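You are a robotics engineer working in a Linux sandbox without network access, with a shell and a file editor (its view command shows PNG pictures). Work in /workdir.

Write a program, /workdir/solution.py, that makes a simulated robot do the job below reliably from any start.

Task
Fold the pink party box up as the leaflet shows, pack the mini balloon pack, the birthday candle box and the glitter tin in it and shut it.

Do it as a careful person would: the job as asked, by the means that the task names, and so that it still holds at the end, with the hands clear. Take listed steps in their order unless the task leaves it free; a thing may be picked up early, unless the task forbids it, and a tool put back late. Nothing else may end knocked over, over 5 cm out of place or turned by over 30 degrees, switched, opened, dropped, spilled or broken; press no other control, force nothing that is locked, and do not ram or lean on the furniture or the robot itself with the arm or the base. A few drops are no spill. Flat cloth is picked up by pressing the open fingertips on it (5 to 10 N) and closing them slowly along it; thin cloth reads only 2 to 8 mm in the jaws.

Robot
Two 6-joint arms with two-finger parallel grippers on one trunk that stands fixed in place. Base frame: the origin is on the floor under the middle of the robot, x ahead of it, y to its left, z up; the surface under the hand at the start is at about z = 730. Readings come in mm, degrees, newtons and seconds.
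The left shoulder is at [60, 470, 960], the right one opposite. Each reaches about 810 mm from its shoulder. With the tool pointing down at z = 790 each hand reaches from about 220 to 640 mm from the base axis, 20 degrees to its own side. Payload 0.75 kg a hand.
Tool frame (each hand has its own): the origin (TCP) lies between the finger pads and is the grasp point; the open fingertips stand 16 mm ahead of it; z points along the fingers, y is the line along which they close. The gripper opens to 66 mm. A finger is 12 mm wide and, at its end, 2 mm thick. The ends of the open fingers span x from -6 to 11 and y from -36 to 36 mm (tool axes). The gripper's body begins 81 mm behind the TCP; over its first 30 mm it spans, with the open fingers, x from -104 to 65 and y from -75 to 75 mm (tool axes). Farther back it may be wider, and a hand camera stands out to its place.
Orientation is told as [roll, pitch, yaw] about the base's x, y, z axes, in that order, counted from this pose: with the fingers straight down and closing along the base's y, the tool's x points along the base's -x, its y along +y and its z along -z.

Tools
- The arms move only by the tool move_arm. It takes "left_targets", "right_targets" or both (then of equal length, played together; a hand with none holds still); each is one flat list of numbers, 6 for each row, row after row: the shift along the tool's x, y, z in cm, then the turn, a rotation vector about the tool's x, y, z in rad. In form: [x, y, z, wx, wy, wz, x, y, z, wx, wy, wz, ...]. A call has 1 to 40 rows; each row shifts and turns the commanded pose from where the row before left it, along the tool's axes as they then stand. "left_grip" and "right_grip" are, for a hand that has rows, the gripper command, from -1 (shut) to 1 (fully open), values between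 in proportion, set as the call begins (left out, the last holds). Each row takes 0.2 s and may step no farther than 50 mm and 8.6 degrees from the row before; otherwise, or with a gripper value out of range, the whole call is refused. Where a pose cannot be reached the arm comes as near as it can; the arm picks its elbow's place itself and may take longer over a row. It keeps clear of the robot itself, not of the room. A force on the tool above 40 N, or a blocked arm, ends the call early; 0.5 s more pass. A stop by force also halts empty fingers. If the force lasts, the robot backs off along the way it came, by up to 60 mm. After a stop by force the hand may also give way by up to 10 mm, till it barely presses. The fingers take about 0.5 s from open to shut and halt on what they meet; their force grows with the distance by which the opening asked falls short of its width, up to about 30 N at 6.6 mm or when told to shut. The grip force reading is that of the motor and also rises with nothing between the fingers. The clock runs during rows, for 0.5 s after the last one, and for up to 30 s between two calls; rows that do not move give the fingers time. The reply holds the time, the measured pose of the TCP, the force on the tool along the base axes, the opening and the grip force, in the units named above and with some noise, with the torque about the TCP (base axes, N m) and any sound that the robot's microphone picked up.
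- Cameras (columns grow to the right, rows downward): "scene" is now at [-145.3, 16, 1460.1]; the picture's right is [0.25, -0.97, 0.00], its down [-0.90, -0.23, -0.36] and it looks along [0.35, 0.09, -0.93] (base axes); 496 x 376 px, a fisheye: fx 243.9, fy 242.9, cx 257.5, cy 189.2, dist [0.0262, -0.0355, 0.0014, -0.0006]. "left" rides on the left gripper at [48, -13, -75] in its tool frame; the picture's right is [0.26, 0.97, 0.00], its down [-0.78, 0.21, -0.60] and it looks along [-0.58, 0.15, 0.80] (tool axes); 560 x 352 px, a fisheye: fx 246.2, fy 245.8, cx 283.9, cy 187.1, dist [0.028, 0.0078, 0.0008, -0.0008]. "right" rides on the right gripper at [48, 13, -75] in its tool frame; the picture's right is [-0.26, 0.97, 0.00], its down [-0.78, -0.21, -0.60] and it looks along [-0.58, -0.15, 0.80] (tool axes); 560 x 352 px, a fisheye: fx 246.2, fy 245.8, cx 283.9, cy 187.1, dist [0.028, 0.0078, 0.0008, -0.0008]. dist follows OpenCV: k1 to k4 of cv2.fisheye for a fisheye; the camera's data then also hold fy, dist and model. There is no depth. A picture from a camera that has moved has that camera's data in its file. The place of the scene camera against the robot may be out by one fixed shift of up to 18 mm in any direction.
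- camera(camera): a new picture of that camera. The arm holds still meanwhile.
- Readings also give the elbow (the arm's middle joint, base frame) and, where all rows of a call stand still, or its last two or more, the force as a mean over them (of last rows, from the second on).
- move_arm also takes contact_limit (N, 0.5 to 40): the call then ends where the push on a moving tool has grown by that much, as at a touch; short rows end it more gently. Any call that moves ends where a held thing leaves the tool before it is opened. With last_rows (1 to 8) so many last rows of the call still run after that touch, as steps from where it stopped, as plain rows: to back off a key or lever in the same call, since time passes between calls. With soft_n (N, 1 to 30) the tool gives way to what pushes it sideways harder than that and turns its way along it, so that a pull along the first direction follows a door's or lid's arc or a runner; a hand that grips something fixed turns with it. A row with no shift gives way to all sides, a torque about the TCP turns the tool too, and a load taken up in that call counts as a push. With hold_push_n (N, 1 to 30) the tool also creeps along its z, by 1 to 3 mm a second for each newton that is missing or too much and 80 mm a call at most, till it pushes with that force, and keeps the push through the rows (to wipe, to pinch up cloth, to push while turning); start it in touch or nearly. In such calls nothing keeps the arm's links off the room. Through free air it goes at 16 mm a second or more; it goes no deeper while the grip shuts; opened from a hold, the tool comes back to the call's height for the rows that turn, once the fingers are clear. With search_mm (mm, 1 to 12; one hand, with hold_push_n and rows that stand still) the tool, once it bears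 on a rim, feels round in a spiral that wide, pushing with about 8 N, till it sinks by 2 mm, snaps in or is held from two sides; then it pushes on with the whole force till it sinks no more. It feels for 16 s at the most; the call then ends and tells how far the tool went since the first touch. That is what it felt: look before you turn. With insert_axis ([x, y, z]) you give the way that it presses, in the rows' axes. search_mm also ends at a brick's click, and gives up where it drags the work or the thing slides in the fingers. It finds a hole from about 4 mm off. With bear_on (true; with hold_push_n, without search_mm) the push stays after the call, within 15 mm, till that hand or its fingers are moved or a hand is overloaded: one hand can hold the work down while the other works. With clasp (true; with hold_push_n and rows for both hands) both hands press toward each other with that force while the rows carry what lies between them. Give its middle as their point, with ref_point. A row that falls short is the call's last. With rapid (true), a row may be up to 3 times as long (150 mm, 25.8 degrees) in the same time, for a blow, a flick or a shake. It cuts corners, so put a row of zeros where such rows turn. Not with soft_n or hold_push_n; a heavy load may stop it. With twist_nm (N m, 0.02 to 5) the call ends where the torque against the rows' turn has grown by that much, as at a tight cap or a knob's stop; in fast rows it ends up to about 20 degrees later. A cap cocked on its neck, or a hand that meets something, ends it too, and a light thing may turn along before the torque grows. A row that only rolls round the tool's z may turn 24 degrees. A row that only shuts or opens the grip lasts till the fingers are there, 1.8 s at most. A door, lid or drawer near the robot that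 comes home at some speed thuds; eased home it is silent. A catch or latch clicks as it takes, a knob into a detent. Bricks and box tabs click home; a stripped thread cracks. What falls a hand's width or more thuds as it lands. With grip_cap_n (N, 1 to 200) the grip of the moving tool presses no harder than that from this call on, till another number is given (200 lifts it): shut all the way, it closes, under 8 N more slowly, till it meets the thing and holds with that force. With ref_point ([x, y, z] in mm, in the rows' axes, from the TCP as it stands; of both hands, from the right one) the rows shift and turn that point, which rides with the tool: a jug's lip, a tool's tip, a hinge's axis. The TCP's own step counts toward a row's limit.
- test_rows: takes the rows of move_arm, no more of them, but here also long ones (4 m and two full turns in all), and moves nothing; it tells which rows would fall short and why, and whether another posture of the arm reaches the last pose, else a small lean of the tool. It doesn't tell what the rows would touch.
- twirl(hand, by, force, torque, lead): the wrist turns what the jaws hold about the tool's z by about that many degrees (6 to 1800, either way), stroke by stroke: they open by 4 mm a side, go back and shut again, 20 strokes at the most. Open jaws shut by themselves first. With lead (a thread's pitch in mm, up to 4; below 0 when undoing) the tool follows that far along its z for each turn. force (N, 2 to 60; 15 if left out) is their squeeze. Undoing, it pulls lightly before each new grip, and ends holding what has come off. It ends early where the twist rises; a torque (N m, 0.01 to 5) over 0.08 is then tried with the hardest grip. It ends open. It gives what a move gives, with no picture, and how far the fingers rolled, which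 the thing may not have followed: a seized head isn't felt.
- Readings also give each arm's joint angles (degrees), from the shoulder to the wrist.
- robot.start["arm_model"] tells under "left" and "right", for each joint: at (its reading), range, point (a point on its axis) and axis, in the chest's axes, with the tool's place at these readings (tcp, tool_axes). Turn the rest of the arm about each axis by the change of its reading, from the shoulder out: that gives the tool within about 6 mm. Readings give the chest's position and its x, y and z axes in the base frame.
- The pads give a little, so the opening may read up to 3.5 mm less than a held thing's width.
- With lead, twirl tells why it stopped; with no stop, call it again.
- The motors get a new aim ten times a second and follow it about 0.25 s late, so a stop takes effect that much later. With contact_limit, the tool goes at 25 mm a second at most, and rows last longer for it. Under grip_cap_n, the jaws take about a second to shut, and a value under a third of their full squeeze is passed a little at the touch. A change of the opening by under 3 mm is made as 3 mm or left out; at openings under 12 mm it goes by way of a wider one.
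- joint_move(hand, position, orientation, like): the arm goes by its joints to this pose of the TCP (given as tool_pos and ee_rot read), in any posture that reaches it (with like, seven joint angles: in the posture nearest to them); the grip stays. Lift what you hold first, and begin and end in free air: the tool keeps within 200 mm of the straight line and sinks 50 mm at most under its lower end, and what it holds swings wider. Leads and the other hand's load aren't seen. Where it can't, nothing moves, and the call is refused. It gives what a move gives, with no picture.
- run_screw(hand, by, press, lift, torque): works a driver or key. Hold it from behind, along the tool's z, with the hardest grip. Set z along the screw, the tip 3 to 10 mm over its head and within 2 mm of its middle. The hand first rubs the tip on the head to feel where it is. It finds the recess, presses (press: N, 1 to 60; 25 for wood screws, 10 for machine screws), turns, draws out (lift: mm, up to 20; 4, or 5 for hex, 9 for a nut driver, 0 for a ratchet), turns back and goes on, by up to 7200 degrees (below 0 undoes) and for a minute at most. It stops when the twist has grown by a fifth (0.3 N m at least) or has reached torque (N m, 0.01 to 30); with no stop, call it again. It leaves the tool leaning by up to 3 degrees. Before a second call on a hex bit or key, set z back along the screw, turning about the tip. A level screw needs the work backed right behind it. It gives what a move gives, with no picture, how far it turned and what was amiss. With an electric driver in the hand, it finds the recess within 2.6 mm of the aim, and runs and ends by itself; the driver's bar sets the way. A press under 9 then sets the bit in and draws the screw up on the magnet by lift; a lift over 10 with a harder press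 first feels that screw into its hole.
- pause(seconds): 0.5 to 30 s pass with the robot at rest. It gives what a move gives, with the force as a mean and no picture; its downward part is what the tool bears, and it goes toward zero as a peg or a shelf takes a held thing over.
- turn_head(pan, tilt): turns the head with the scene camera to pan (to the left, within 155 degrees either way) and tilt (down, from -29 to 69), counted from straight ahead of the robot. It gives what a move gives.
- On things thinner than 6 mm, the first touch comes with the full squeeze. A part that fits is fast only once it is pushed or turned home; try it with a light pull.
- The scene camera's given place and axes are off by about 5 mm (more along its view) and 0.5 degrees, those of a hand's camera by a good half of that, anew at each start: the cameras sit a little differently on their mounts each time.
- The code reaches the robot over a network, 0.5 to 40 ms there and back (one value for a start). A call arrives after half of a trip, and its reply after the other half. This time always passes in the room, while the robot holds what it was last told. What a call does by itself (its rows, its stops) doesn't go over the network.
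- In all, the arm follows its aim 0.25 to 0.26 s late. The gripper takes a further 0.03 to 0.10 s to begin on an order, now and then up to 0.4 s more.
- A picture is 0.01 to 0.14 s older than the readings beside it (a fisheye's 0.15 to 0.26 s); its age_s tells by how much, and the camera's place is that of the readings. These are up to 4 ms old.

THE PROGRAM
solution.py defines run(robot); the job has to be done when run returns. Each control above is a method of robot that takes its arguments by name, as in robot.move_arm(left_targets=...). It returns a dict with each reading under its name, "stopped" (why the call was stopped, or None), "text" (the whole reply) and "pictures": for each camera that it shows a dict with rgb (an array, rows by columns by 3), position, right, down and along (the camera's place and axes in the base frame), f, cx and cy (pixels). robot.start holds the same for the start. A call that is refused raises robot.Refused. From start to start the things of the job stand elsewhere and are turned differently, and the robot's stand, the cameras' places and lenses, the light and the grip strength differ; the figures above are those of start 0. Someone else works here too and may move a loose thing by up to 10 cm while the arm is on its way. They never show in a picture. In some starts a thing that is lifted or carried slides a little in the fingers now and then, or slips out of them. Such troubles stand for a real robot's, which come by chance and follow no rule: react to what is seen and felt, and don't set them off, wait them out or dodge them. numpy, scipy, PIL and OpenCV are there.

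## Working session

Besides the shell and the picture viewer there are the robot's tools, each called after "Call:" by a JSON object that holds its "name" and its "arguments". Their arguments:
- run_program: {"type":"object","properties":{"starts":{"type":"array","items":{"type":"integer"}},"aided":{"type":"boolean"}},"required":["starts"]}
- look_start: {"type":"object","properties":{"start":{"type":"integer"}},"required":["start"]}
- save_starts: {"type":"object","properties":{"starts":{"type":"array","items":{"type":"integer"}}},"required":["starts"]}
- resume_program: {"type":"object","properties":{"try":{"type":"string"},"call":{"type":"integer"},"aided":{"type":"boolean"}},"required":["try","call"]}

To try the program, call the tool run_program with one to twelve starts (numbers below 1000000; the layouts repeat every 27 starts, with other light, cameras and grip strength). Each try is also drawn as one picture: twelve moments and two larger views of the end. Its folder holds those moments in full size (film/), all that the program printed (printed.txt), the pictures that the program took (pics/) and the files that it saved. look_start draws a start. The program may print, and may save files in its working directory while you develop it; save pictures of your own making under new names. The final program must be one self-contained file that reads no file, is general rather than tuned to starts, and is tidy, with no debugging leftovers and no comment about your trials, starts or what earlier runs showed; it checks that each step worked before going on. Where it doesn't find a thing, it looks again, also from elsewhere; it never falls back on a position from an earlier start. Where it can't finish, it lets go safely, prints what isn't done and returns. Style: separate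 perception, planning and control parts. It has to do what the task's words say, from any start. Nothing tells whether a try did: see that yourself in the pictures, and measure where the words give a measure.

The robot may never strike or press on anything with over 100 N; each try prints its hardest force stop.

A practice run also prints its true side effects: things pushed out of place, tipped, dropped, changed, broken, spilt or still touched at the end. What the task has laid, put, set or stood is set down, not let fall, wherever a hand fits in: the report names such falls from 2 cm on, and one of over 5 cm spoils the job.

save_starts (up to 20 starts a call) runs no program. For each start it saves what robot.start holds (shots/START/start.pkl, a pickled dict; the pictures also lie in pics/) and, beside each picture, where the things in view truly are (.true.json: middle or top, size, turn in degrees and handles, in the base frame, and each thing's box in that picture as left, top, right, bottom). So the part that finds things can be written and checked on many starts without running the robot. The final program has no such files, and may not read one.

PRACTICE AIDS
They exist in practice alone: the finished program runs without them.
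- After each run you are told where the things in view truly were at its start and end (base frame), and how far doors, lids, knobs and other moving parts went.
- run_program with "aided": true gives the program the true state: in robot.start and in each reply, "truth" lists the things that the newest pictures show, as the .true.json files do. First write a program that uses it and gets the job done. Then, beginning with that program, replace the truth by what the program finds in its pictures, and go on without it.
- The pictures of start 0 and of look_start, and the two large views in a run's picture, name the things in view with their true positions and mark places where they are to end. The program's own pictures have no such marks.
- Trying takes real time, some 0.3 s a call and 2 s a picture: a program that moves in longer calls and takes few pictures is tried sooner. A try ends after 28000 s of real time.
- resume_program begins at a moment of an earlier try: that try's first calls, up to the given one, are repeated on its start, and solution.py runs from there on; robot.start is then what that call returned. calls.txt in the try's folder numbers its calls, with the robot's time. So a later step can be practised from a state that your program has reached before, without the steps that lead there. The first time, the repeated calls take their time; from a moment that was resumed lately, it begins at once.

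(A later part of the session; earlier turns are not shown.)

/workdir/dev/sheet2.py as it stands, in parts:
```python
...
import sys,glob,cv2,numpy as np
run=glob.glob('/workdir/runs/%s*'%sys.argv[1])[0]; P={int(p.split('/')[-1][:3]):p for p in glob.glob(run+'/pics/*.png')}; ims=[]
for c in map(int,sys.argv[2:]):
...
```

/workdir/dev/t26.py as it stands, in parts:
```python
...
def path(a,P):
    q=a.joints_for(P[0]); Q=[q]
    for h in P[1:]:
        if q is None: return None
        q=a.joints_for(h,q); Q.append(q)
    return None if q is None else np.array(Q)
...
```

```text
truly, at the start (base frame, mm): pink party box middle [303.0, 259.0, 731.0], turned -81.0 degrees; mini balloon pack middle [361.0, -43.0, 747.0], turned -3.0 degrees; pink party box inside top [307.0, 260.0, 733.0], turned -81.0 degrees; birthday candle box middle [339.0, -212.0, 747.0], turned -10.0 degrees; glitter tin middle [350.0, -127.0, 747.0], turned -7.0 degrees; goods board middle [350.0, -127.0, 734.0], turned -7.0 degrees; pink party box right inner wall middle [330.0, 89.0, 731.0], turned to -0.0 degrees (shut 90.0, open 0.0); pink party box back wall middle [381.0, 271.0, 731.0], turned to -0.0 degrees (shut 90.0, open 0.0); pink party box right wall top middle [325.0, 119.0, 731.0], turned to -0.0 degrees (shut 90.0, open 0.0); pink party box right back ear middle [396.0, 170.0, 731.0], turned to 0.0 degrees (shut 90.0, open 0.0); pink party box lid middle [458.0, 283.0, 731.0], turned to -0.0 degrees (shut 90.0, open 0.0); pink party box right lid wing middle [472.0, 192.0, 731.0], turned to 0.0 degrees (shut 90.0, open 0.0); pink party box right outer wall middle [320.0, 149.0, 731.0], turned to -0.0 degrees (shut 90.0, open 0.0); pink party box left back ear middle [364.0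, 372.0, 731.0], turned to 0.0 degrees (shut 90.0, open 0.0); pink party box left lid wing middle [444.0, 374.0, 731.0], turned to 0.0 degrees (shut 90.0, open 0.0); pink party box left outer wall middle [286.0, 369.0, 731.0], turned to -0.0 degrees (shut 90.0, open 0.0)
truly, at the end (base frame, mm): pink party box inside top [321.0, 101.0, 733.0], turned -91.0 degrees; goods board middle [350.0, -128.0, 734.0], turned -7.0 degrees; pink party box right wall top middle [316.0, 21.0, 787.0], turned to 83.1 degrees (shut 90.0, open 0.0); pink party box right outer wall middle [316.0, 18.0, 759.0], turned to 89.5 degrees (shut 90.0, open 0.0); pink party box right inner wall middle [316.0, 25.0, 761.0], turned to 96.1 degrees (shut 90.0, open 0.0); pink party box right lid wing middle [317.0, 32.0, 764.0], turned to 96.6 degrees (shut 90.0, open 0.0); pink party box left wall top middle [318.0, 182.0, 787.0], turned to 84.8 degrees (shut 90.0, open 0.0); pink party box left outer wall middle [318.0, 185.0, 759.0], turned to 89.5 degrees (shut 90.0, open 0.0); pink party box lid middle [317.0, 102.0, 784.0], turned to 91.3 degrees (shut 90.0, open 0.0); pink party box left inner wall middle [318.0, 178.0, 760.0], turned to 94.4 degrees (shut 90.0, open 0.0); pink party box left front ear middle [288.0, 182.0, 758.0], turned to 89.4 degrees (shut 90.0, open 0.0); pink party box back wall middle [368.0, 101.0, 759.0], turned to 91.3 degrees (shut 90.0, open 0.0); pink party box tuck flap middle [268.0, 102.0, 758.0], turned to 88.2 degrees (shut 90.0, open 0.0); pink party box front wall middle [265.0, 102.0, 759.0], turned to 89.2 degrees (shut 90.0, open 0.0); bubble tub middle [618.0, -417.0, 1172.0], turned -89.0 degrees; confetti tube middle [620.0, -424.0, 845.0],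 turned -95.0 degrees
truly, parts that move: pink party box right inner wall turns from 90 (shut) to 0 (open) degrees: -0 at the start, -3.2 to 109.7 on the way, 96.1 at the end; pink party box back wall turns from 90 (shut) to 0 (open) degrees: -0 at the start, -0.2 to 135.3 on the way, 91.3 at the end; pink party box right wall top turns from 90 (shut) to 0 (open) degrees: -0 at the start, -3.2 to 99.6 on the way, 83.1 at the end; pink party box right back ear turns from 90 (shut) to 0 (open) degrees: 0 at the start, -0.9 to 140.1 on the way, 89.4 at the end; pink party box lid turns from 90 (shut) to 0 (open) degrees: -0 at the start, -1.2 to 91.3 on the way, 91.3 at the end; pink party box right lid wing turns from 90 (shut) to 0 (open) degrees: 0 at the start, -1.6 to 162.7 on the way, 96.6 at the end; pink party box right outer wall turns from 90 (shut) to 0 (open) degrees: -0 at the start, -5.8 to 90.4 on the way, 89.5 at the end; pink party box left back ear turns from 90 (shut) to 0 (open) degrees: 0 at the start, -1.2 to 142.6 on the way, 89.4 at the end
Trouble in raising the front and back walls: stopped in row 3 (left hand): the force on the tool passed its limit at 40 N (the readings are from after the stop)
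The box is folded, packed and shut.

start 209: the program ran to its end; ended at 803 s after 516 calls; force stops 0; side effects: none; picture: runs/098_start209/film.png
truly, at the start (base frame, mm): pink party box middle [380.0, 270.0, 731.0], turned -89.0 degrees; mini balloon pack middle [297.0, -88.0, 747.0], turned 92.0 degrees; pink party box inside top [384.0, 271.0, 733.0], turned -89.0 degrees; birthday candle box middle [467.0, -94.0, 747.0], turned 85.0 degrees; glitter tin middle [382.0, -91.0, 747.0], turned 88.0 degrees; goods board middle [382.0, -91.0, 734.0], turned 88.0 degrees; pink party box left outer wall middle [378.0, 381.0, 731.0], turned to -0.0 degrees (shut 90.0, open 0.0); pink party box front wall middle [302.0, 269.0, 731.0], turned to 0.0 degrees (shut 90.0, open 0.0); pink party box right inner wall middle [383.0, 99.0, 731.0], turned to -0.0 degrees (shut 90.0, open 0.0); pink party box back wall middle [460.0, 272.0, 731.0], turned to -0.0 degrees (shut 90.0, open 0.0); pink party box left front ear middle [301.0, 371.0, 731.0], turned to -0.0 degrees (shut 90.0, open 0.0); pink party box left back ear middle [456.0, 374.0, 731.0], turned to 0.0 degrees (shut 90.0, open 0.0); pink party box left wall top middle [378.0, 412.0, 731.0], turned to -0.0 degrees (shut 90.0, open 0.0); pink party box right wall top middle [383.0, 129.0, 731.0], turned to -0.0 degrees (shut 90.0, open 0.0); pink party box left inner wall middle [377.0, 442.0, 731.0], turned to -0.0 degrees (shut 90.0, open 0.0); pink party box right outer wall middle [382.0, 159.0, 731.0], turned to -0.0 degrees (shut 90.0, open 0.0)
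truly, at the end (base frame, mm): pink party box inside top [335.0, 100.0, 733.0], turned -90.0 degrees; pink party box right wall top middle [331.0, 20.0, 787.0], turned to 81.9 degrees (shut 90.0, open 0.0); goods board middle [382.0, -91.0, 734.0], turned 88.0 degrees; pink party box right outer wall middle [331.0, 16.0, 759.0], turned to 89.5 degrees (shut 90.0, open 0.0); pink party box right inner wall middle [331.0, 24.0, 761.0], turned to 97.3 degrees (shut 90.0, open 0.0); pink party box right lid wing middle [332.0, 29.0, 764.0], turned to 93.5 degrees (shut 90.0, open 0.0); pink party box left wall top middle [332.0, 180.0, 787.0], turned to 84.6 degrees (shut 90.0, open 0.0); pink party box left outer wall middle [332.0, 184.0, 759.0], turned to 89.5 degrees (shut 90.0, open 0.0); pink party box left inner wall middle [332.0, 176.0, 760.0], turned to 94.6 degrees (shut 90.0, open 0.0); pink party box left front ear middle [303.0, 180.0, 758.0], turned to 89.4 degrees (shut 90.0, open 0.0); pink party box lid middle [332.0, 100.0, 784.0], turned to 91.3 degrees (shut 90.0, open 0.0); pink party box back wall middle [382.0, 100.0, 759.0], turned to 91.3 degrees (shut 90.0, open 0.0); pink party box tuck flap middle [283.0, 100.0, 758.0], turned to 88.2 degrees (shut 90.0, open 0.0); pink party box front wall middle [280.0, 100.0, 759.0], turned to 89.1 degrees (shut 90.0, open 0.0); bubble tub middle [618.0, -417.0, 1172.0], turned -89.0 degrees; confetti tube middle [620.0, -424.0, 845.0], turned -95.0 degrees
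truly, parts that move: pink party box left outer wall turns from 90 (shut) to 0 (open) degrees: -0 at the start, -0.1 to 90.5 on the way, 89.5 at the end; pink party box front wall turns from 90 (shut) to 0 (open) degrees: 0 at the start, 0 to 138.2 on the way, 89.1 at the end; pink party box right inner wall turns from 90 (shut) to 0 (open) degrees: -0 at the start, -2.7 to 109.5 on the way, 97.3 at the end; pink party box back wall turns from 90 (shut) to 0 (open) degrees: -0 at the start, -1 to 135.4 on the way, 91.3 at the end; pink party box left front ear turns from 90 (shut) to 0 (open) degrees: -0 at the start, -4.8 to 140.2 on the way, 89.4 at the end; pink party box left back ear turns from 90 (shut) to 0 (open) degrees: 0 at the start, -1.3 to 142.8 on the way, 89.4 at the end; pink party box left wall top turns from 90 (shut) to 0 (open) degrees: -0 at the start, -0.1 to 99.7 on the way, 84.6 at the end; pink party box right wall top turns from 90 (shut) to 0 (open) degrees: -0 at the start, -3.4 to 99.5 on the way, 81.9 at the end
The box is folded, packed and shut.

start 210: the program ran to its end; ended at 923 s after 573 calls; force stops 2, the hardest at 40 N; side effects: none; picture: runs/098_start210/film.png
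truly, at the start (base frame, mm): pink party box middle [297.0, 240.0, 731.0], turned -78.0 degrees; mini balloon pack middle [410.0, -115.0, 747.0], turned -81.0 degrees; pink party box inside top [301.0, 241.0, 733.0], turned -78.0 degrees; birthday candle box middle [241.0, -131.0, 747.0], turned -88.0 degrees; glitter tin middle [326.0, -123.0, 747.0], turned -85.0 degrees; pink party box left lid wing middle [431.0, 363.0, 731.0], turned to 0.0 degrees (shut 90.0, open 0.0); pink party box tuck flap middle [522.0, 288.0, 731.0], turned to -0.0 degrees (shut 90.0, open 0.0); pink party box lid middle [450.0, 273.0, 731.0], turned to -0.0 degrees (shut 90.0, open 0.0); pink party box left back ear middle [351.0, 356.0, 731.0], turned to 0.0 degrees (shut 90.0, open 0.0); pink party box back wall middle [374.0, 256.0, 731.0], turned to -0.0 degrees (shut 90.0, open 0.0); goods board middle [326.0, -123.0, 734.0], turned -85.0 degrees; link plug middle [618.0, 256.0, 738.0], turned 11.0 degrees; pink party box right lid wing middle [470.0, 183.0, 731.0], turned to 0.0 degrees (shut 90.0, open 0.0); pink party box left outer wall middle [274.0, 348.0, 731.0], turned to -0.0 degrees (shut 90.0, open 0.0); link plug middle [662.0, 256.0, 738.0], turned 14.0 degrees; pink party box left wall top middle [267.0, 378.0, 731.0], turned to -0.0 degrees (shut 90.0, open 0.0)
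truly, at the end (base frame, mm): pink party box inside top [324.0, 110.0, 733.0], turned -88.0 degrees; goods board middle [326.0, -123.0, 734.0], turned -85.0 degrees; pink party box right wall top middle [322.0, 30.0, 787.0], turned to 82.5 degrees (shut 90.0, open 0.0); pink party box right outer wall middle [322.0, 26.0, 759.0], turned to 89.5 degrees (shut 90.0, open 0.0); pink party box right lid wing middle [322.0, 39.0, 765.0], turned to 92.0 degrees (shut 90.0, open 0.0); pink party box right inner wall middle [322.0, 33.0, 761.0], turned to 96.7 degrees (shut 90.0, open 0.0); pink party box left wall top middle [317.0, 190.0, 787.0], turned to 84.6 degrees (shut 90.0, open 0.0); pink party box left outer wall middle [317.0, 193.0, 759.0], turned to 89.5 degrees (shut 90.0, open 0.0); pink party box left inner wall middle [317.0, 186.0, 760.0], turned to 94.6 degrees (shut 90.0, open 0.0); pink party box left front ear middle [288.0, 189.0, 758.0], turned to 89.4 degrees (shut 90.0, open 0.0); pink party box lid middle [320.0, 110.0, 785.0], turned to 90.8 degrees (shut 90.0, open 0.0); pink party box back wall middle [371.0, 111.0, 759.0], turned to 91.3 degrees (shut 90.0, open 0.0); pink party box tuck flap middle [271.0, 108.0, 759.0], turned to 88.8 degrees (shut 90.0, open 0.0); pink party box front wall middle [268.0, 108.0, 759.0], turned to 89.1 degrees (shut 90.0, open 0.0); link lead middle [640.0, -147.0, 733.0]; link plug middle [618.0, -14.0, 738.0], turned 166.0 degrees
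truly, parts that move: pink party box left lid wing turns from 90 (shut) to 0 (open) degrees: 0 at the start, -2 to 162.7 on the way, 96.6 at the end; pink party box tuck flap turns from 90 (shut) to 0 (open) degrees: -0 at the start, -0 to 120 on the way, 88.8 at the end; pink party box lid turns from 90 (shut) to 0 (open) degrees: -0 at the start, -1.7 to 90.8 on the way, 90.8 at the end; pink party box left back ear turns from 90 (shut) to 0 (open) degrees: 0 at the start, -2.3 to 143 on the way, 89.4 at the end; pink party box back wall turns from 90 (shut) to 0 (open) degrees: -0 at the start, -0.4 to 136.4 on the way, 91.3 at the end; pink party box right lid wing turns from 90 (shut) to 0 (open) degrees: 0 at the start, -1.4 to 158.3 on the way, 92 at the end; pink party box left outer wall turns from 90 (shut) to 0 (open) degrees: -0 at the start, -0.1 to 90.5 on the way, 89.5 at the end; pink party box left wall top turns from 90 (shut) to 0 (open) degrees: -0 at the start, -0 to 98.8 on the way, 84.6 at the end
Trouble in raising the front and back walls: stopped in row 3 (left hand): the force on the tool passed its limit at 40 N (the readings are from after the stop)
Trouble in raising the front and back walls: stopped in row 6 (left hand): the force on the tool passed its limit at 40 N (the readings are from after the stop)
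The box is folded, packed and shut.

start 211: the program ran to its end; ended at 876 s after 551 calls; force stops 1, the hardest at 40 N; side effects: none; picture: runs/098_start211/film.png
truly, at the start (base frame, mm): pink party box middle [265.0, 278.0, 731.0], turned -126.0 degrees; mini balloon pack middle [436.0, -194.0, 747.0], turned -116.0 degrees; pink party box inside top [268.0, 275.0, 733.0], turned -126.0 degrees; birthday candle box middle [289.0, -108.0, 747.0], turned -123.0 degrees; glitter tin middle [363.0, -151.0, 747.0], turned -120.0 degrees; pink party box left back ear middle [388.0, 314.0, 731.0], turned to 0.0 degrees (shut 90.0, open 0.0); pink party box left lid wing middle [446.0, 259.0, 731.0], turned to 0.0 degrees (shut 90.0, open 0.0); pink party box back wall middle [329.0, 231.0, 731.0], turned to -0.0 degrees (shut 90.0, open 0.0); pink party box left outer wall middle [331.0, 367.0, 731.0], turned to -0.0 degrees (shut 90.0, open 0.0); pink party box left wall top middle [349.0, 392.0, 731.0], turned to -0.0 degrees (shut 90.0, open 0.0); pink party box lid middle [391.0, 185.0, 731.0], turned to -0.0 degrees (shut 90.0, open 0.0); pink party box left inner wall middle [367.0, 416.0, 731.0], turned to -0.0 degrees (shut 90.0, open 0.0); pink party box tuck flap middle [451.0, 141.0, 731.0], turned to -0.0 degrees (shut 90.0, open 0.0); pink party box left front ear middle [263.0, 406.0, 731.0], turned to -0.0 degrees (shut 90.0, open 0.0); pink party box right lid wing middle [337.0, 111.0, 731.0], turned to 0.0 degrees (shut 90.0, open 0.0); pink party box right back ear middle [267.0, 149.0, 731.0], turned to 0.0 degrees (shut 90.0, open 0.0)
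truly, at the end (base frame, mm): pink party box inside top [323.0, 109.0, 733.0], turned -90.0 degrees; goods board middle [363.0, -151.0, 734.0], turned -120.0 degrees; pink party box right wall top middle [319.0, 29.0, 787.0], turned to 82.8 degrees (shut 90.0, open 0.0); pink party box right outer wall middle [319.0, 25.0, 759.0], turned to 89.5 degrees (shut 90.0, open 0.0); pink party box right inner wall middle [319.0, 32.0, 761.0], turned to 96.4 degrees (shut 90.0, open 0.0); pink party box right lid wing middle [320.0, 39.0, 764.0], turned to 95.6 degrees (shut 90.0, open 0.0); pink party box left wall top middle [319.0, 189.0, 787.0], turned to 81.8 degrees (shut 90.0, open 0.0); pink party box left outer wall middle [319.0, 192.0, 759.0], turned to 89.5 degrees (shut 90.0, open 0.0); pink party box left inner wall middle [319.0, 185.0, 761.0], turned to 97.3 degrees (shut 90.0, open 0.0); pink party box left front ear middle [290.0, 189.0, 758.0], turned to 89.4 degrees (shut 90.0, open 0.0); pink party box lid middle [319.0, 109.0, 784.0], turned to 91.3 degrees (shut 90.0, open 0.0); pink party box back wall middle [370.0, 109.0, 759.0], turned to 91.3 degrees (shut 90.0, open 0.0); pink party box tuck flap middle [270.0, 109.0, 758.0], turned to 88.3 degrees (shut 90.0, open 0.0); pink party box front wall middle [267.0, 109.0, 759.0], turned to 89.2 degrees (shut 90.0, open 0.0); link lead middle [640.0, -147.0, 733.0]; link plug middle [618.0, -14.0, 738.0], turned 166.0 degrees
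truly, parts that move: pink party box left back ear turns from 90 (shut) to 0 (open) degrees: 0 at the start, -2.1 to 142.9 on the way, 89.4 at the end; pink party box left lid wing turns from 90 (shut) to 0 (open) degrees: 0 at the start, -0.5 to 161.3 on the way, 95.8 at the end; pink party box back wall turns from 90 (shut) to 0 (open) degrees: -0 at the start, -0.6 to 135.1 on the way, 91.3 at the end; pink party box left outer wall turns from 90 (shut) to 0 (open) degrees: -0 at the start, -0.1 to 90.5 on the way, 89.5 at the end; pink party box left wall top turns from 90 (shut) to 0 (open) degrees: -0 at the start, -0 to 95.5 on the way, 81.8 at the end; pink party box lid turns from 90 (shut) to 0 (open) degrees: -0 at the start, -5.1 to 91.3 on the way, 91.3 at the end; pink party box left inner wall turns from 90 (shut) to 0 (open) degrees: -0 at the start, -2.3 to 110.1 on the way, 97.3 at the end; pink party box tuck flap turns from 90 (shut) to 0 (open) degrees: -0 at the start, -0.4 to 123.2 on the way, 88.3 at the end
Trouble in raising the front and back walls: stopped in row 3 (left hand): the force on the tool passed its limit at 40 N (the readings are from after the stop)
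The box is folded, packed and shut.
```

```bash
cd /workdir; ls runs/098_start203; ls runs/098_start203/pics | grep png | tail -50 | tr '\n' ' '; echo; cat dev/pics.py; head -c 1500 runs/098_start208/calls.txt; for s in 208 210 211; do echo == $s; grep -n -i "stopp" runs/098_start$s/calls.txt | cut -c1-300; done
```

```text
calls.txt
film
film.png
pics
printed.txt
solution.py
394_scene.png 396_right.png 404_right.png 406_scene.png 408_scene.png 410_right.png 413_right.png 417_right.png 423_scene.png 425_right.png 434_right.png 437_scene.png 439_left.png 445_scene.png 447_left.png 453_scene.png 455_right.png 461_scene.png 463_right.png 465_scene.png 467_right.png 473_scene.png 475_right.png 483_scene.png 485_right.png 488_scene.png 490_right.png 496_scene.png 498_left.png 504_scene.png 506_left.png 514_scene.png 516_left.png 519_scene.png 521_left.png 532_scene.png 534_left.png 536_right.png 543_scene.png 546_left.png 549_left.png 553_right.png 556_right.png 559_scene.png 561_right.png 567_scene.png 569_left.png 580_scene.png 582_left.png 584_right.png 
"""pics.py RUN call call ... : pictures of the log with the estimated box drawn -> v/a.png"""
import sys,glob; sys.path[:0]=['/workdir/dev','/workdir/src']
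from base import readlog
import cv2,numpy as np
run=glob.glob('/workdir/runs/%s*'%sys.argv[1])[0]; L=readlog(run); base=int(open(run+'/trace.txt').readline().split()[0]); ims=[]
P={n+base:(k['camera'],o['pictures'][k['camera']]['rgb']) for n,tag,name,k,o in L if name=='camera'}
for c in map(int,sys.argv[2:]):
    n=min(P,key=lambda k:abs(k-c)); cam,im=P[n]; im=im[...,::-1]
    im=cv2.resize(im[80:256,110:390],None,fx=2,fy=2,interpolation=cv2.INTER_CUBIC) if cam=='scene' else im.copy()
    cv2.putText(im,'%d %s'%(n,cam),(5,20),0,.6,(255,255,255),2); ims.append(im)
if len(ims)%2 and len(ims)>1: ims.append(0*ims[0])
cv2.imwrite('/workdir/v/a.png',np.vstack([np.hstack(ims[i:i+2]) for i in range(0,len(ims),2)]))
1 1.2 s turn_head
2 1.2 s camera
3 2.1 s joint_move
4 3.2 s move_arm
5 3.9 s joint_move
6 7.2 s move_arm
7 8.2 s pause
8 8.3 s camera
9 10.2 s move_arm
10 11.2 s pause
11 11.2 s camera
12 16.0 s move_arm
13 17.0 s pause
14 17.0 s camera
15 20.7 s move_arm
16 21.7 s pause
17 21.8 s camera
18 25.1 s move_arm
19 26.1 s pause
20 26.1 s camera
21 30.3 s move_arm
22 31.3 s pause
23 31.3 s camera
24 34.0 s move_arm
25 35.0 s pause
26 35.0 s camera
27 39.5 s move_arm
28 40.5 s pause
29 40.5 s camera
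30 46.3 s move_arm
31 49.7 s move_arm
32 50.7 s pause
33 50.7 s camera
34 54.3 s move_arm
35 55.3 s pause
36 55.3 s camera
37 58.4 s move_arm
38 59.4 s pause
39 59.5 s camera
40 62.4 s move_arm
41 63.4 s pause
42 63.4 s camera
43 68.6 s move_arm
44 69.6 s pause
45 69.6 s camera
46 71.5 s move_arm
47 72.5 s pause
48 72.5 s camera
49 75.7 s move_arm
50 76.7 s pause
51 76.7 s camera
52 83.1 s move_arm
53 84.1 s pause
54 84.1 s camera
55 88.6 s move_arm
56 89.7 s turn_head
57 89.7 s camera
58 92.6 s move_arm
59 92.6 s camera
60 93.6 s pause
61 93.6 s camera
62 95.2 s move_arm
63 96.1 s move_arm
64 96.8 s move_arm
65 97.5 s move_arm
66 98.6 s move_arm
67 99.3 s move_arm
68 100.4 s move_arm
69 101.2 s move_arm
70 102.7 s move_arm
71 103.4 s joint_move
72 104.1 s move_arm
73 104.9 s joint_move
74 107.0 s move_arm
75 107.0 s camera
76 110.0 s move_arm
77 111.0 s pause
78 111.0 s camera
79 117.3 s move_arm
80 118.3 s pause
81 118.4 s camera
82 122.3 s move_arm
83 125.0 s move_arm
84 126.0 s pause
== 208
== 210
== 211
```

```bash
cd /workdir && cat > dev/inbox.py <<'E'
"""inbox.py RUN : for each start the right camera's pictures near the end of packing, and the run's last scene -> v/inbox_*.png"""
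import sys,glob,os,re,cv2,numpy as np
rows=[]
for d in sorted(glob.glob('/workdir/runs/%s_start*'%sys.argv[1])):
    fs=sorted(glob.glob(d+'/pics/*.png'))
    def counts(f):
        im=cv2.imread(f).astype(np.float32); b,g,r=im.transpose(2,0,1); t=r+g+b+40
        return ((g-r>0.06*t)&(g-b>0.07*t)).sum()
    rights=[f for f in fs if f.endswith('right.png')]
    # the look into the box after the tin is the right picture that comes just before the first left picture after packing
    names=[os.path.basename(f) for f in fs]
    best=None
    run=0
    for i,n in enumerate(names):
        if 'left' in n:
            if run>=12: best=[f for f in fs[:i] if f.endswith('right.png')][-1]
            run=0
        else: run+=1
    a=cv2.imread(best); cv2.putText(a,d.split('_')[-1]+' '+os.path.basename(best),(5,20),0,.7,(255,255,255),2)
    rows.append(cv2.resize(a,None,fx=.8,fy=.8,interpolation=cv2.INTER_AREA))
while len(rows)%3: rows.append(0*rows[0])
cv2.imwrite('/workdir/v/inbox.png',np.vstack([np.hstack(rows[i:i+3]) for i in range(0,len(rows),3)]))
E
python3 dev/inbox.py 098; python3 - <<'E'
import cv2,numpy as np
d='/workdir/runs/098_start203/pics/'
ims=[]
for n in ['516_left','521_left','534_left','536_right','569_left','582_left']:
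    a=cv2.imread(d+n+'.png'); cv2.putText(a,n,(5,20),0,.7,(255,255,255),2); ims.append(a)
cv2.imwrite('/workdir/v/a.png',np.vstack([np.hstack(ims[i:i+2]) for i in range(0,6,2)]))
E
for s in 208 210 211; do echo == $s; sed -n 55,175p runs/098_start$s/calls.txt | awk '{printf "%s:%s ", $1, substr($4,1,4)}'; echo; done
```

```text
== 208
55:move 56:turn 57:came 58:move 59:came 60:paus 61:came 62:move 63:move 64:move 65:move 66:move 67:move 68:move 69:move 70:move 71:join 72:move 73:join 74:move 75:came 76:move 77:paus 78:came 79:move 80:paus 81:came 82:move 83:move 84:paus 85:came 86:move 87:paus 88:came 89:move 90:move 91:came 92:paus 93:came 94:move 95:move 96:move 97:move 98:move 99:move 100:move 101:came 102:paus 103:came 104:move 105:came 106:paus 107:came 108:move 109:move 110:move 111:move 112:move 113:move 114:move 115:move 116:move 117:move 118:move 119:move 120:move 121:came 122:paus 123:came 124:move 125:came 126:paus 127:came 128:move 129:move 130:move 131:move 132:move 133:move 134:move 135:move 136:move 137:move 138:move 139:move 140:came 141:paus 142:came 143:move 144:came 145:paus 146:came 147:move 148:move 149:move 150:move 151:paus 152:move 153:move 154:move 155:came 156:paus 157:came 158:move 159:move 160:move 161:move 162:move 163:came 164:paus 165:came 166:move 167:came 168:paus 169:came 170:move 171:move 172:move 173:move 174:move 175:move 
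== 210
55:move 56:turn 57:came 58:move 59:came 60:paus 61:came 62:move 63:move 64:move 65:move 66:move 67:move 68:move 69:move 70:move 71:join 72:move 73:join 74:move 75:came 76:move 77:paus 78:came 79:move 80:paus 81:came 82:move 83:move 84:paus 85:came 86:move 87:paus 88:came 89:move 90:move 91:came 92:paus 93:came 94:move 95:move 96:move 97:move 98:move 99:move 100:move 101:move 102:move 103:join 104:move 105:join 106:move 107:came 108:move 109:paus 110:came 111:move 112:paus 113:came 114:move 115:move 116:paus 117:came 118:move 119:paus 120:came 121:move 122:move 123:came 124:paus 125:came 126:move 127:move 128:move 129:move 130:move 131:move 132:move 133:came 134:paus 135:came 136:move 137:came 138:paus 139:came 140:move 141:move 142:move 143:move 144:move 145:move 146:move 147:move 148:move 149:move 150:move 151:move 152:move 153:came 154:paus 155:came 156:move 157:came 158:paus 159:came 160:move 161:move 162:move 163:move 164:move 165:move 166:move 167:move 168:move 169:move 170:move 171:move 172:came 173:paus 174:came 175:move 
== 211
55:move 56:turn 57:came 58:move 59:came 60:paus 61:came 62:move 63:move 64:move 65:move 66:move 67:move 68:move 69:move 70:move 71:join 72:move 73:join 74:move 75:came 76:move 77:paus 78:came 79:move 80:paus 81:came 82:move 83:move 84:paus 85:came 86:move 87:paus 88:came 89:move 90:move 91:came 92:paus 93:came 94:move 95:move 96:move 97:move 98:move 99:move 100:move 101:came 102:paus 103:came 104:move 105:came 106:paus 107:came 108:move 109:move 110:move 111:move 112:move 113:move 114:move 115:move 116:move 117:move 118:move 119:move 120:move 121:move 122:move 123:came 124:paus 125:came 126:join 127:move 128:came 129:paus 130:came 131:move 132:move 133:move 134:move 135:move 136:move 137:move 138:move 139:move 140:move 141:move 142:move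 143:came 144:paus 145:came 146:move 147:came 148:paus 149:came 150:move 151:move 152:move 153:move 154:paus 155:move 156:move 157:join 158:move 159:came 160:paus 161:came 162:move 163:move 164:move 165:move 166:move 167:came 168:paus 169:came 170:move 171:came 172:paus 173:came 174:move 175:move 
```

View /workdir/v/inbox.png

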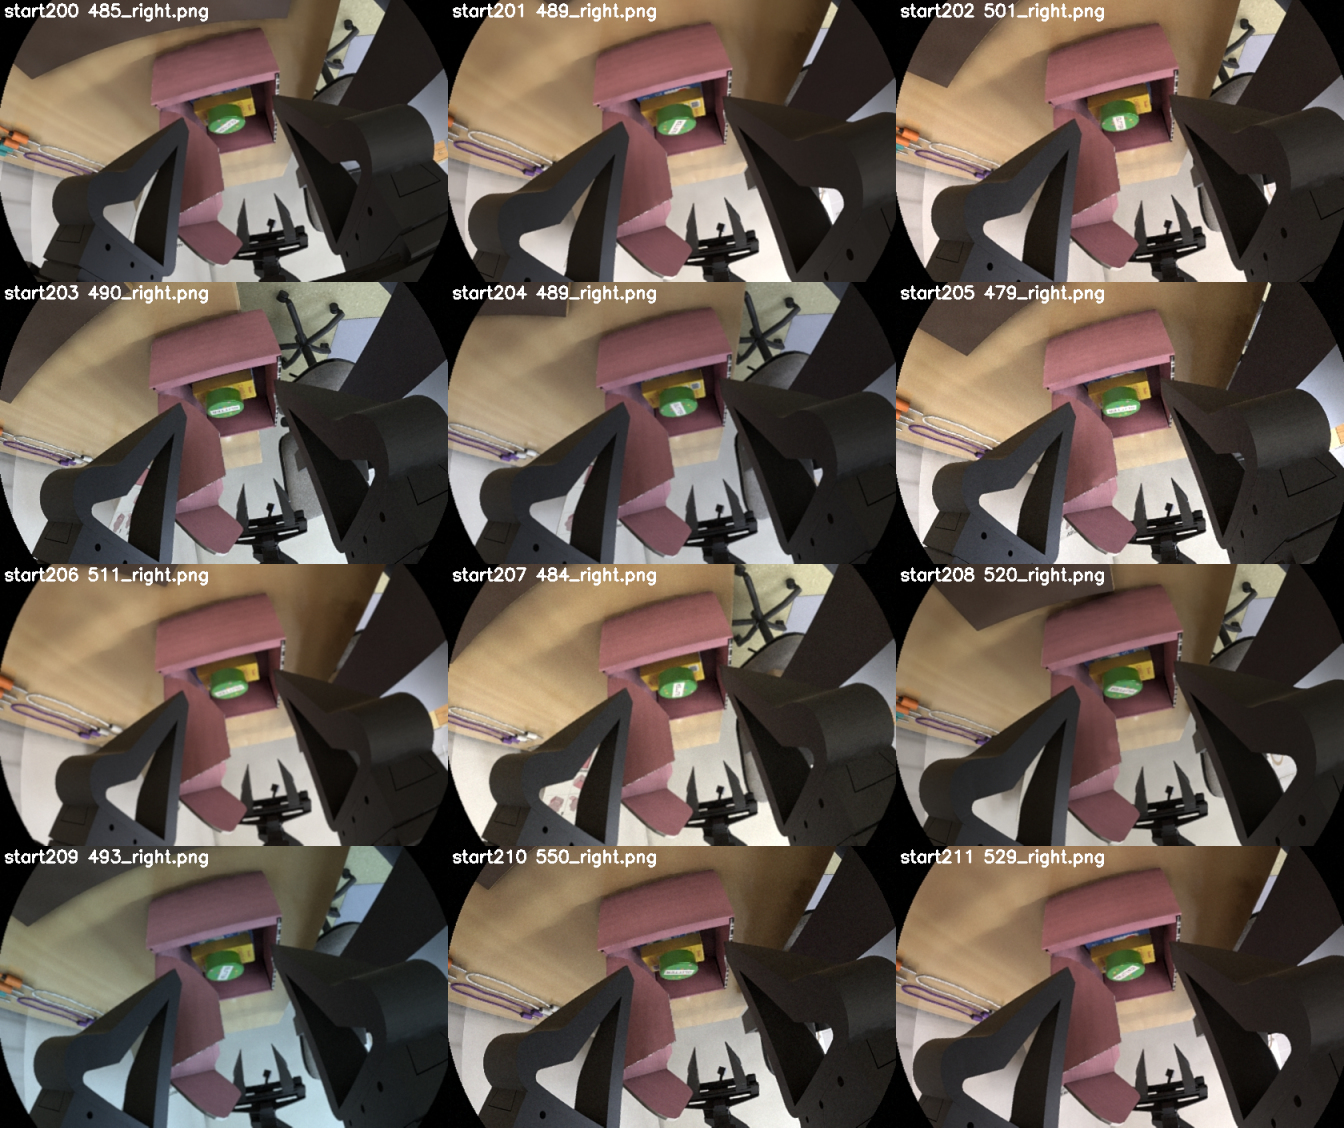

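View /workdir/v/a.png

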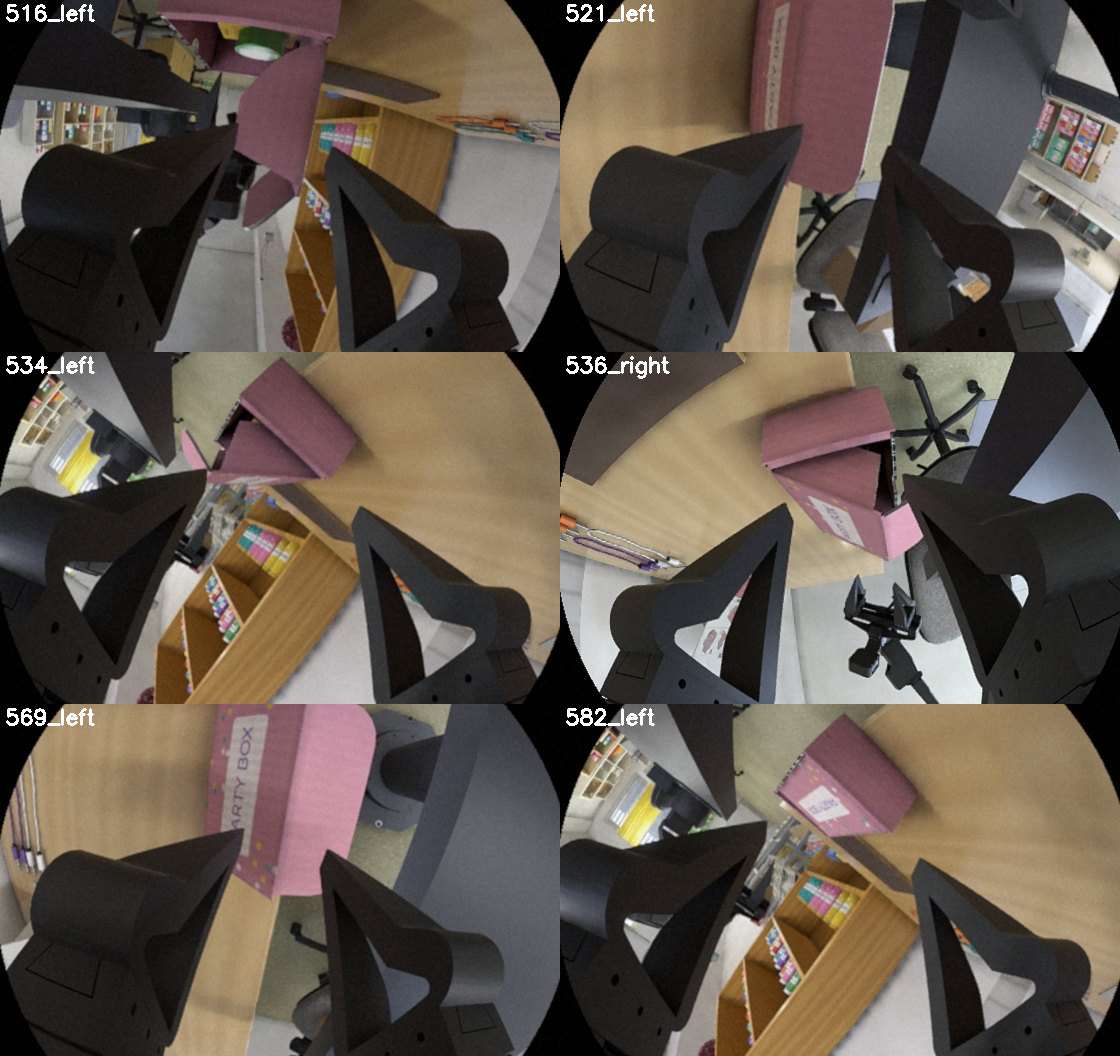

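```bash
cd /workdir && cat dev/full.py; echo ------; cat dev/traced.py; echo ------; sed -n 1,40p dev/base.py; echo -----; head -30 runs/097_start149/trace.txt | cut -c1-220
```

```text
import sys; sys.path.insert(0,'/workdir/dev')
from traced import *
def run(robot):
    Traced(robot).run()
------
"""Job with a trace of every call (uses the truth only for printing)"""
import sys; sys.path[:0]=['/workdir/dev','/workdir/src']
from base import Logged, readlog
from steps import *
import pickle,copy,inspect,time
np.set_printoptions(suppress=True,linewidth=200,precision=1)
def heading(t): return np.degrees(np.arctan2(t[1,0],t[0,0]))
def sh(n): return ''.join(w[0] for w in n.split())+('g' if 'wing' in n else '') if ' ' in n else n
def f(v,p=0): return '['+' '.join('%.*f'%(p,x) for x in v)+']'
SKIP={'take','call','play','move','grip','wait','view','let_up','where','say','look','views','attempt','run','<lambda>','<listcomp>'}
class Traced(Job):
    ARM=('errors','command','command_known','aim','lead','trim','push','push_point')
    def __init__(s,robot,resume=None):
        s.tf=open('trace.txt','w'); s.T={}; s.G={}; s.ang={n:0. for n in CREASES}; s.shown=dict(s.ang); s.now=robot.start.get('t',0); s.true=None; s.states={}; s.mover=None; s.base=0
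        super().__init__(Logged(robot)); s.truth(robot.start)
        if resume:
            S=pickle.load(open('/workdir/runs/%s/states.pkl'%resume[0],'rb')); k=resume[1]; d=S[k]; s.base=k
            for a,x in zip((s.left,s.right),d['arms']): a.__dict__.update(x)
            s.head.errors=d['head']; s.box=Box(*d['box'][0],*d['box'][1:]); s.__dict__.update({k:v for k,v in d['job'].items()}); s.ang={**d['ang'],**{n:x['now'] for n,x in s.T.items() if n in PANELS}}
    @property
    def ncall(s): return s.base+s.robot.n-1
    def keep(s,label):
        s.states[s.ncall]=copy.deepcopy(dict(arms=[{k:getattr(a,k) for k in s.ARM} for a in(s.left,s.right)],head=s.head.errors,box=(s.box.place,s.box.angles,s.box.tilt),ang=s.ang,job={k:getattr(s,k) for k in('first_place','spot')}))
        pickle.dump(s.states,open('states.pkl','wb')); s.say('== %s'%label)
    def say(s,t): s.tf.write('%d %.0fs %s\n'%(s.ncall,s.now,t)); s.tf.flush()
    def where(s):
        out=[]; fr=inspect.currentframe()
        while fr:
            n=fr.f_code.co_name
            if n not in SKIP and '/src/' in fr.f_code.co_filename: out.append(n+(':%d'%fr.f_lineno if fr.f_code.co_filename.endswith('steps.py') and not any(':' in x for x in out) else ''))
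            fr=fr.f_back
        k=[i for i,x in enumerate(out) if ':' in x]
        return '<'.join(out[max(0,k[0]-1):k[0]+2] if k else out[:1])
    def truth(s,o):
        if 'truth' not in o: return
        t=o['truth']; t=t['things'] if isinstance(t,dict) else t
        s.G.update({x['name']:x for x in t}); s.T={x['name'].replace('pink party ','').replace('box ',''):x for x in t}
        s.ang.update({n:x['now'] for n,x in s.T.items() if n in PANELS})
        if 'box' not in s.T: return
        b=s.T['box']; p=np.array(b['centre'][:2]+[b['yaw']+90],float); N=[n for n in s.T if n in PANELS]
        def mk(x): return Box(*x[:3],s.ang,pose(x[3]*Z,from_rotvec([*x[4:],0])))
        def res(x):
            F=mk(x).frames(); r=[apply(F['floor'],CARD/2*Z)-b['centre']]
            for n in N:
                d=apply(F[n],PANELS[n].crease)-s.T[n]['pivot']; ax=F[n][:3,:3]@PANELS[n].axis; r+=[d-ax*(d@ax),30*np.cross(ax,s.T[n]['axis'])]
            return np.concatenate(r+[.01*x[3:]])
        s.true=mk(least_squares(res,np.r_[p,b['centre'][2]-731,0,0],max_nfev=8).x)
    def take(s,o):
        super().take(o); s.truth(o); s.now=o.get('t',s.now); a=s.mover; t=s.where()
        if a:
            B=(s.true or s.box).frame; t+=' %s %s e%s g%.1f F%s'%(a.side[0],f((inverse(B)@a.hand)[:3,3]),f(B[:3,:3].T@(a.hand-a.goal)[:3,3]),a.gap,f(B[:3,:3].T@np.array(o.get(a.side+'_mean force',o[a.side+'_contact_force']),float)))
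        ch=[n for n in CREASES if abs(s.ang[n]-s.shown[n])>2.5]; t+=' '+' '.join('%s=%.0f'%(sh(n),s.ang[n]) for n in ch); s.shown.update({n:s.ang[n] for n in ch})
        if s.true:
            p=np.r_[s.true.frame[:2,3],heading(s.true.frame),s.true.frame[2,3]-TABLE]
            if np.abs(p-getattr(s,'shownp',0)).max()>2.5: t+=' box'+f(p); s.shownp=p
        if o.get('stopped'): t+=' STOP '+o['stopped'][:80]
        if o.get('heard'): t+=' HEARD '+str(o['heard'])
        if 'out of reach' in o.get('text',''): t+=' OUT '+[v for k,v in o.items() if 'out of reach' in k][0][:110]
        if a or ch or not t.startswith(('calib','approach')): s.say(t)
        return o
    def play(s,a,*x,**k):
        s.mover=a
        try: return super().play(a,*x,**k)
        finally: s.mover=None
    def view(s,arm=None):
        v=super().view(arm); s.truth(s.robot.last); s.robot.note('view',cam=arm.side if arm else 'scene',state=v.state,errors=v.carrier.errors.copy()); return v
    def look(s,*arms,expected=(),lifted=False):
        s.robot.note('look',box=(s.box.place,s.box.angles,s.box.tilt),expected=dict(expected),lifted=lifted); pre=s.box
        try: super().look(*arms,expected=expected,lifted=lifted)
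        finally:
            s.robot.note('seen',box=(s.box.place,s.box.angles,s.box.tilt),true=s.true and (s.true.place,s.true.angles,s.true.tilt))
            def d(a,b): e=inverse(b.frame)@a.frame; return f(e[:3,3],1)+f(to_rotvec(e[:3,:3]),1)
            s.say('LOOK '+s.where()+' moved'+d(s.box,pre)+(' err'+d(s.box,s.true) if s.true else '')+' '+' '.join('%s=%.0f'%(sh(n),s.box.angles[n])+('(%.0f)'%s.ang[n] if n in s.T else '') for n in CREASES if n in expected or (n in s.T and abs(s.box.angles[n]-s.ang[n])>4)))
    def locate(s,name,*a,**k):
        F=super().locate(name,*a,**k); t=[x for n,x in s.G.items() if n.endswith(name)]; s.robot.note('locate',good=name,frame=F)
        s.say('LOCATE %s %s'%(name,None if F is None else f([*F[:3,3],heading(F)],1)+(' true%s'%f(t[0]['centre'][:2]+[t[0]['foot_top_z'][0],t[0]['yaw']+90]) if t else ''))); return F
    def calibrate(s):
        super().calibrate(); s.say('CAL %s %s %s box%s true%s'%(f(s.left.errors,1),f(s.right.errors,1),f(s.head.errors,1),f(s.box.place,1),s.true and f(s.true.place,1)))
    def survey(s,creases):
        super().survey(creases); s.say('SURVEY %s true%s '%(f(s.box.place),s.true and f(s.true.place))+' '.join('%s=%.0f(%.0f)'%(sh(n),s.box.angles[n],s.ang[n]) for n in creases))
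    def clear_hands(s):
        e=sys.exc_info()[1]; s.say('CLEAR %s'%e); super().clear_hands()
for name in 'get_ready raise_long_walls drag_blank lever_front_wall raise_front_wall hand_over crease_left_flap take_back_wall crease_right_flap raise_back_wall fold_ears hold fold_ear close_left_side close_right_side raise_side draw_ears roll_side pack fold_lid_flaps fold_wing shut_lid'.split():
    def wrapit(name):
        def g(s,*a,**k): s.keep(name+str(list(a) or '')); return getattr(Job,name)(s,*a,**k)
        return g
    setattr(Traced,name,wrapit(name))
SKIP.add('g')
------
import numpy as np, pickle
from scipy.spatial.transform import Rotation as Ro
R0=np.diag([-1.,1,-1])
def rot(rpy): return Ro.from_euler('xyz',rpy,degrees=True).as_matrix()@R0
def rpy(R): return Ro.from_matrix(R@R0).as_euler('xyz',degrees=True)
def Rx(a): return Ro.from_euler('x',a,degrees=True).as_matrix()
def Ry(a): return Ro.from_euler('y',a,degrees=True).as_matrix()
def Rz(a): return Ro.from_euler('z',a,degrees=True).as_matrix()
class Logged:
    """Wraps the robot, keeps every call and reply in log.pkl"""
    def __init__(s,robot):
        s._r=robot; s.start=robot.start; s.Refused=robot.Refused; s.f=open('log.pkl','wb'); s.tag=''; s.n=0
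        s._put('start',{},robot.start)
    def _put(s,name,k,o):
        o=dict(o); s.last=o
        pickle.dump((s.n,s.tag,name,k,o),s.f); s.f.flush(); s.n+=1
    def note(s,name,**k):
        pickle.dump((s.n-1,s.tag,'note:'+name,k,{}),s.f); s.f.flush()
    def __getattr__(s,name):
        def call(**k):
            o=getattr(s._r,name)(**k); s._put(name,k,o); return o
        return call
def readlog(path):
    out=[]
    with open(path+'/log.pkl','rb') as f:
        while True:
            try: out.append(pickle.load(f))
            except EOFError: return out
class Arm:
    def __init__(s,robot,side):
        s.r=robot;s.side=side
        s.p=np.array(robot.start[side+'_tool_pos'],float); s.R=rot(robot.start[side+'_ee_rot'])
    def go(s,p,R=None,step=30,still=0,**k):
        p=np.array(p,float); R=s.R if R is None else R
        rv=Ro.from_matrix(s.R.T@R).as_rotvec()
        n=int(max(1,np.ceil(np.linalg.norm(p-s.p)/step),np.ceil(np.linalg.norm(rv)/0.14)))
        rows=[];Rc=s.R.copy()
        for i in range(n):
            rows+=list(Rc.T@(p-s.p)/n/10)+list(rv/n)
            Rc=Rc@Ro.from_rotvec(rv/n).as_matrix()
-----
0 0s == get_ready
4 4s calibrate<get_ready:623 r [-206 -364 270] e[2 0 -1] g65.9 F[9 8 4] 
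6 8s calibrate<get_ready:623 l [-66 15 95] e[-0 -1 -0] g65.9 F[1 -2 4] 
9 11s calibrate<get_ready:623 l [-55 20 95] e[-0 0 -0] g65.9 F[-6 4 1] 
12 16s calibrate<get_ready:623 l [-104 -101 97] e[-1 -1 0] g65.9 F[-3 12 2] 
15 21s calibrate<get_ready:623 l [-67 -61 87] e[-0 1 -1] g65.9 F[3 -10 -4] 
18 26s calibrate<get_ready:623 l [12 -23 86] e[1 2 -1] g65.9 F[-14 11 2] 
21 31s calibrate<get_ready:623 l [-133 -89 83] e[-0 -0 1] g65.9 F[2 -13 -5] 
24 35s calibrate<get_ready:623 l [-92 6 85] e[0 0 -2] g65.9 F[3 -7 -3] 
27 40s calibrate<get_ready:623 l [-36 45 83] e[1 -1 1] g65.9 F[-5 1 4] 
30 47s calibrate<get_ready:623 l [-65 165 280] e[1 -1 -1] g65.9 F[-1 1 -6] 
31 50s calibrate<get_ready:623 r [-159 -133 117] e[-1 1 1] g65.9 F[1 2 4] 
34 55s calibrate<get_ready:623 r [-140 -98 89] e[0 -1 -1] g65.9 F[-12 -19 1] 
37 59s calibrate<get_ready:623 r [-70 -220 123] e[0 -2 -1] g65.9 F[19 9 -4] 
40 63s calibrate<get_ready:623 r [-81 -189 96] e[0 -0 -1] g65.9 F[-8 -4 2] 
43 70s calibrate<get_ready:623 r [-126 -96 92] e[1 2 -3] g65.9 F[7 11 0] 
46 72s calibrate<get_ready:623 r [-81 -146 85] e[3 -2 1] g65.9 F[20 14 -4] 
49 77s calibrate<get_ready:623 r [-135 -177 98] e[1 1 -0] g65.9 F[10 6 -6] 
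52 84s calibrate<get_ready:623 r [-149 -173 97] e[-1 2 1] g65.9 F[7 7 -7] 
55 90s calibrate<get_ready:623 r [-208 -365 271] e[-0 0 1] g65.9 F[-0 1 -6] 
57 91s CAL [-0.1 0.1 0.2 1.9 1.2 0.5 3.6 0.9 2.2 0.1 -1.4 -2.3 -0.1 0.1 0.0] [0.5 0.1 0.2 -2.8 1.3 1.5 -2.2 1.2 1.3 0.2 2.9 -3.1 -0.1 -0.0 -0.0] [5.5 4.5 -4.8 0.2 0.4 -0.3] box[434.3 252.2 14.7] true[437.0 256.0 14.9]
57 91s == raise_long_walls
57 91s == drag_blank
58 94s swing<approach:39<drag_blank l [-35 -1 74] e[-1 2 -1] g65.9 F[-6 7 1] 
61 95s LOOK approach:40<drag_blank moved[-0.1 0.2 0.0][0.0 -0.0 0.0] err[-3.6 -2.7 0.5][0.0 0.0 -0.2] 
62 97s press<drag_blank:81<raise_long_walls l [-36 -2 13] e[1 0 1] g65.9 F[-6 6 4] 
63 98s press<drag_blank:81<raise_long_walls l [-34 -3 5] e[-0 -1 0] g65.9 F[-6 5 4] 
64 98s press<drag_blank:81<raise_long_walls l [-34 -4 4] e[-0 -1 -0] g65.9 F[-3 1 13] 
65 99s press<drag_blank:81<raise_long_walls l [-34 -4 4] e[-0 -1 -0] g65.9 F[-4 4 17] 
66 100s drag_blank:84<raise_long_walls l [-38 -5 3] e[8 6 -0] g65.9 F[9 0 17]  box[409 232 15 0]
```

```bash
cd /workdir && python3 - <<'E'
import glob,os,cv2,numpy as np
rows=[]
for d in sorted(glob.glob('/workdir/runs/098_start*')):
    fs=sorted(glob.glob(d+'/pics/*_right.png'))
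    best=None
    for f in fs:
        im=cv2.GaussianBlur(cv2.imread(f),(0,0),.7).astype(np.float32); b,g,r=im.transpose(2,0,1); t=r+g+b+40
        blue=((b-r>0.1*t)&(b-g>0.04*t)).astype(np.uint8); pink=((r+b)/2-g>np.maximum(.036*t,9))&(np.abs(r-b-.1*t)<.14*t)
        n,lab,st,c=cv2.connectedComponentsWithStats(cv2.morphologyEx(blue,cv2.MORPH_CLOSE,np.ones((9,9))))
        for i in range(1,n):
            if st[i,4]<900: continue
            m=(lab==i).astype(np.uint8); ring=cv2.dilate(m,np.ones((31,31)))>cv2.dilate(m,np.ones((9,9)))
            s=pink[ring].mean()
            if best is None or s>best[0]: best=(s,f)
    a=cv2.imread(best[1]); cv2.putText(a,d.split('_')[-1]+' '+os.path.basename(best[1]),(5,22),0,.8,(255,255,255),2)
    rows.append(cv2.resize(a,None,fx=.55,fy=.55,interpolation=cv2.INTER_AREA))
cv2.imwrite('/workdir/v/b.png',np.vstack([np.hstack(rows[i:i+4]) for i in range(0,12,4)]))
E
```

```text
(no output)
```

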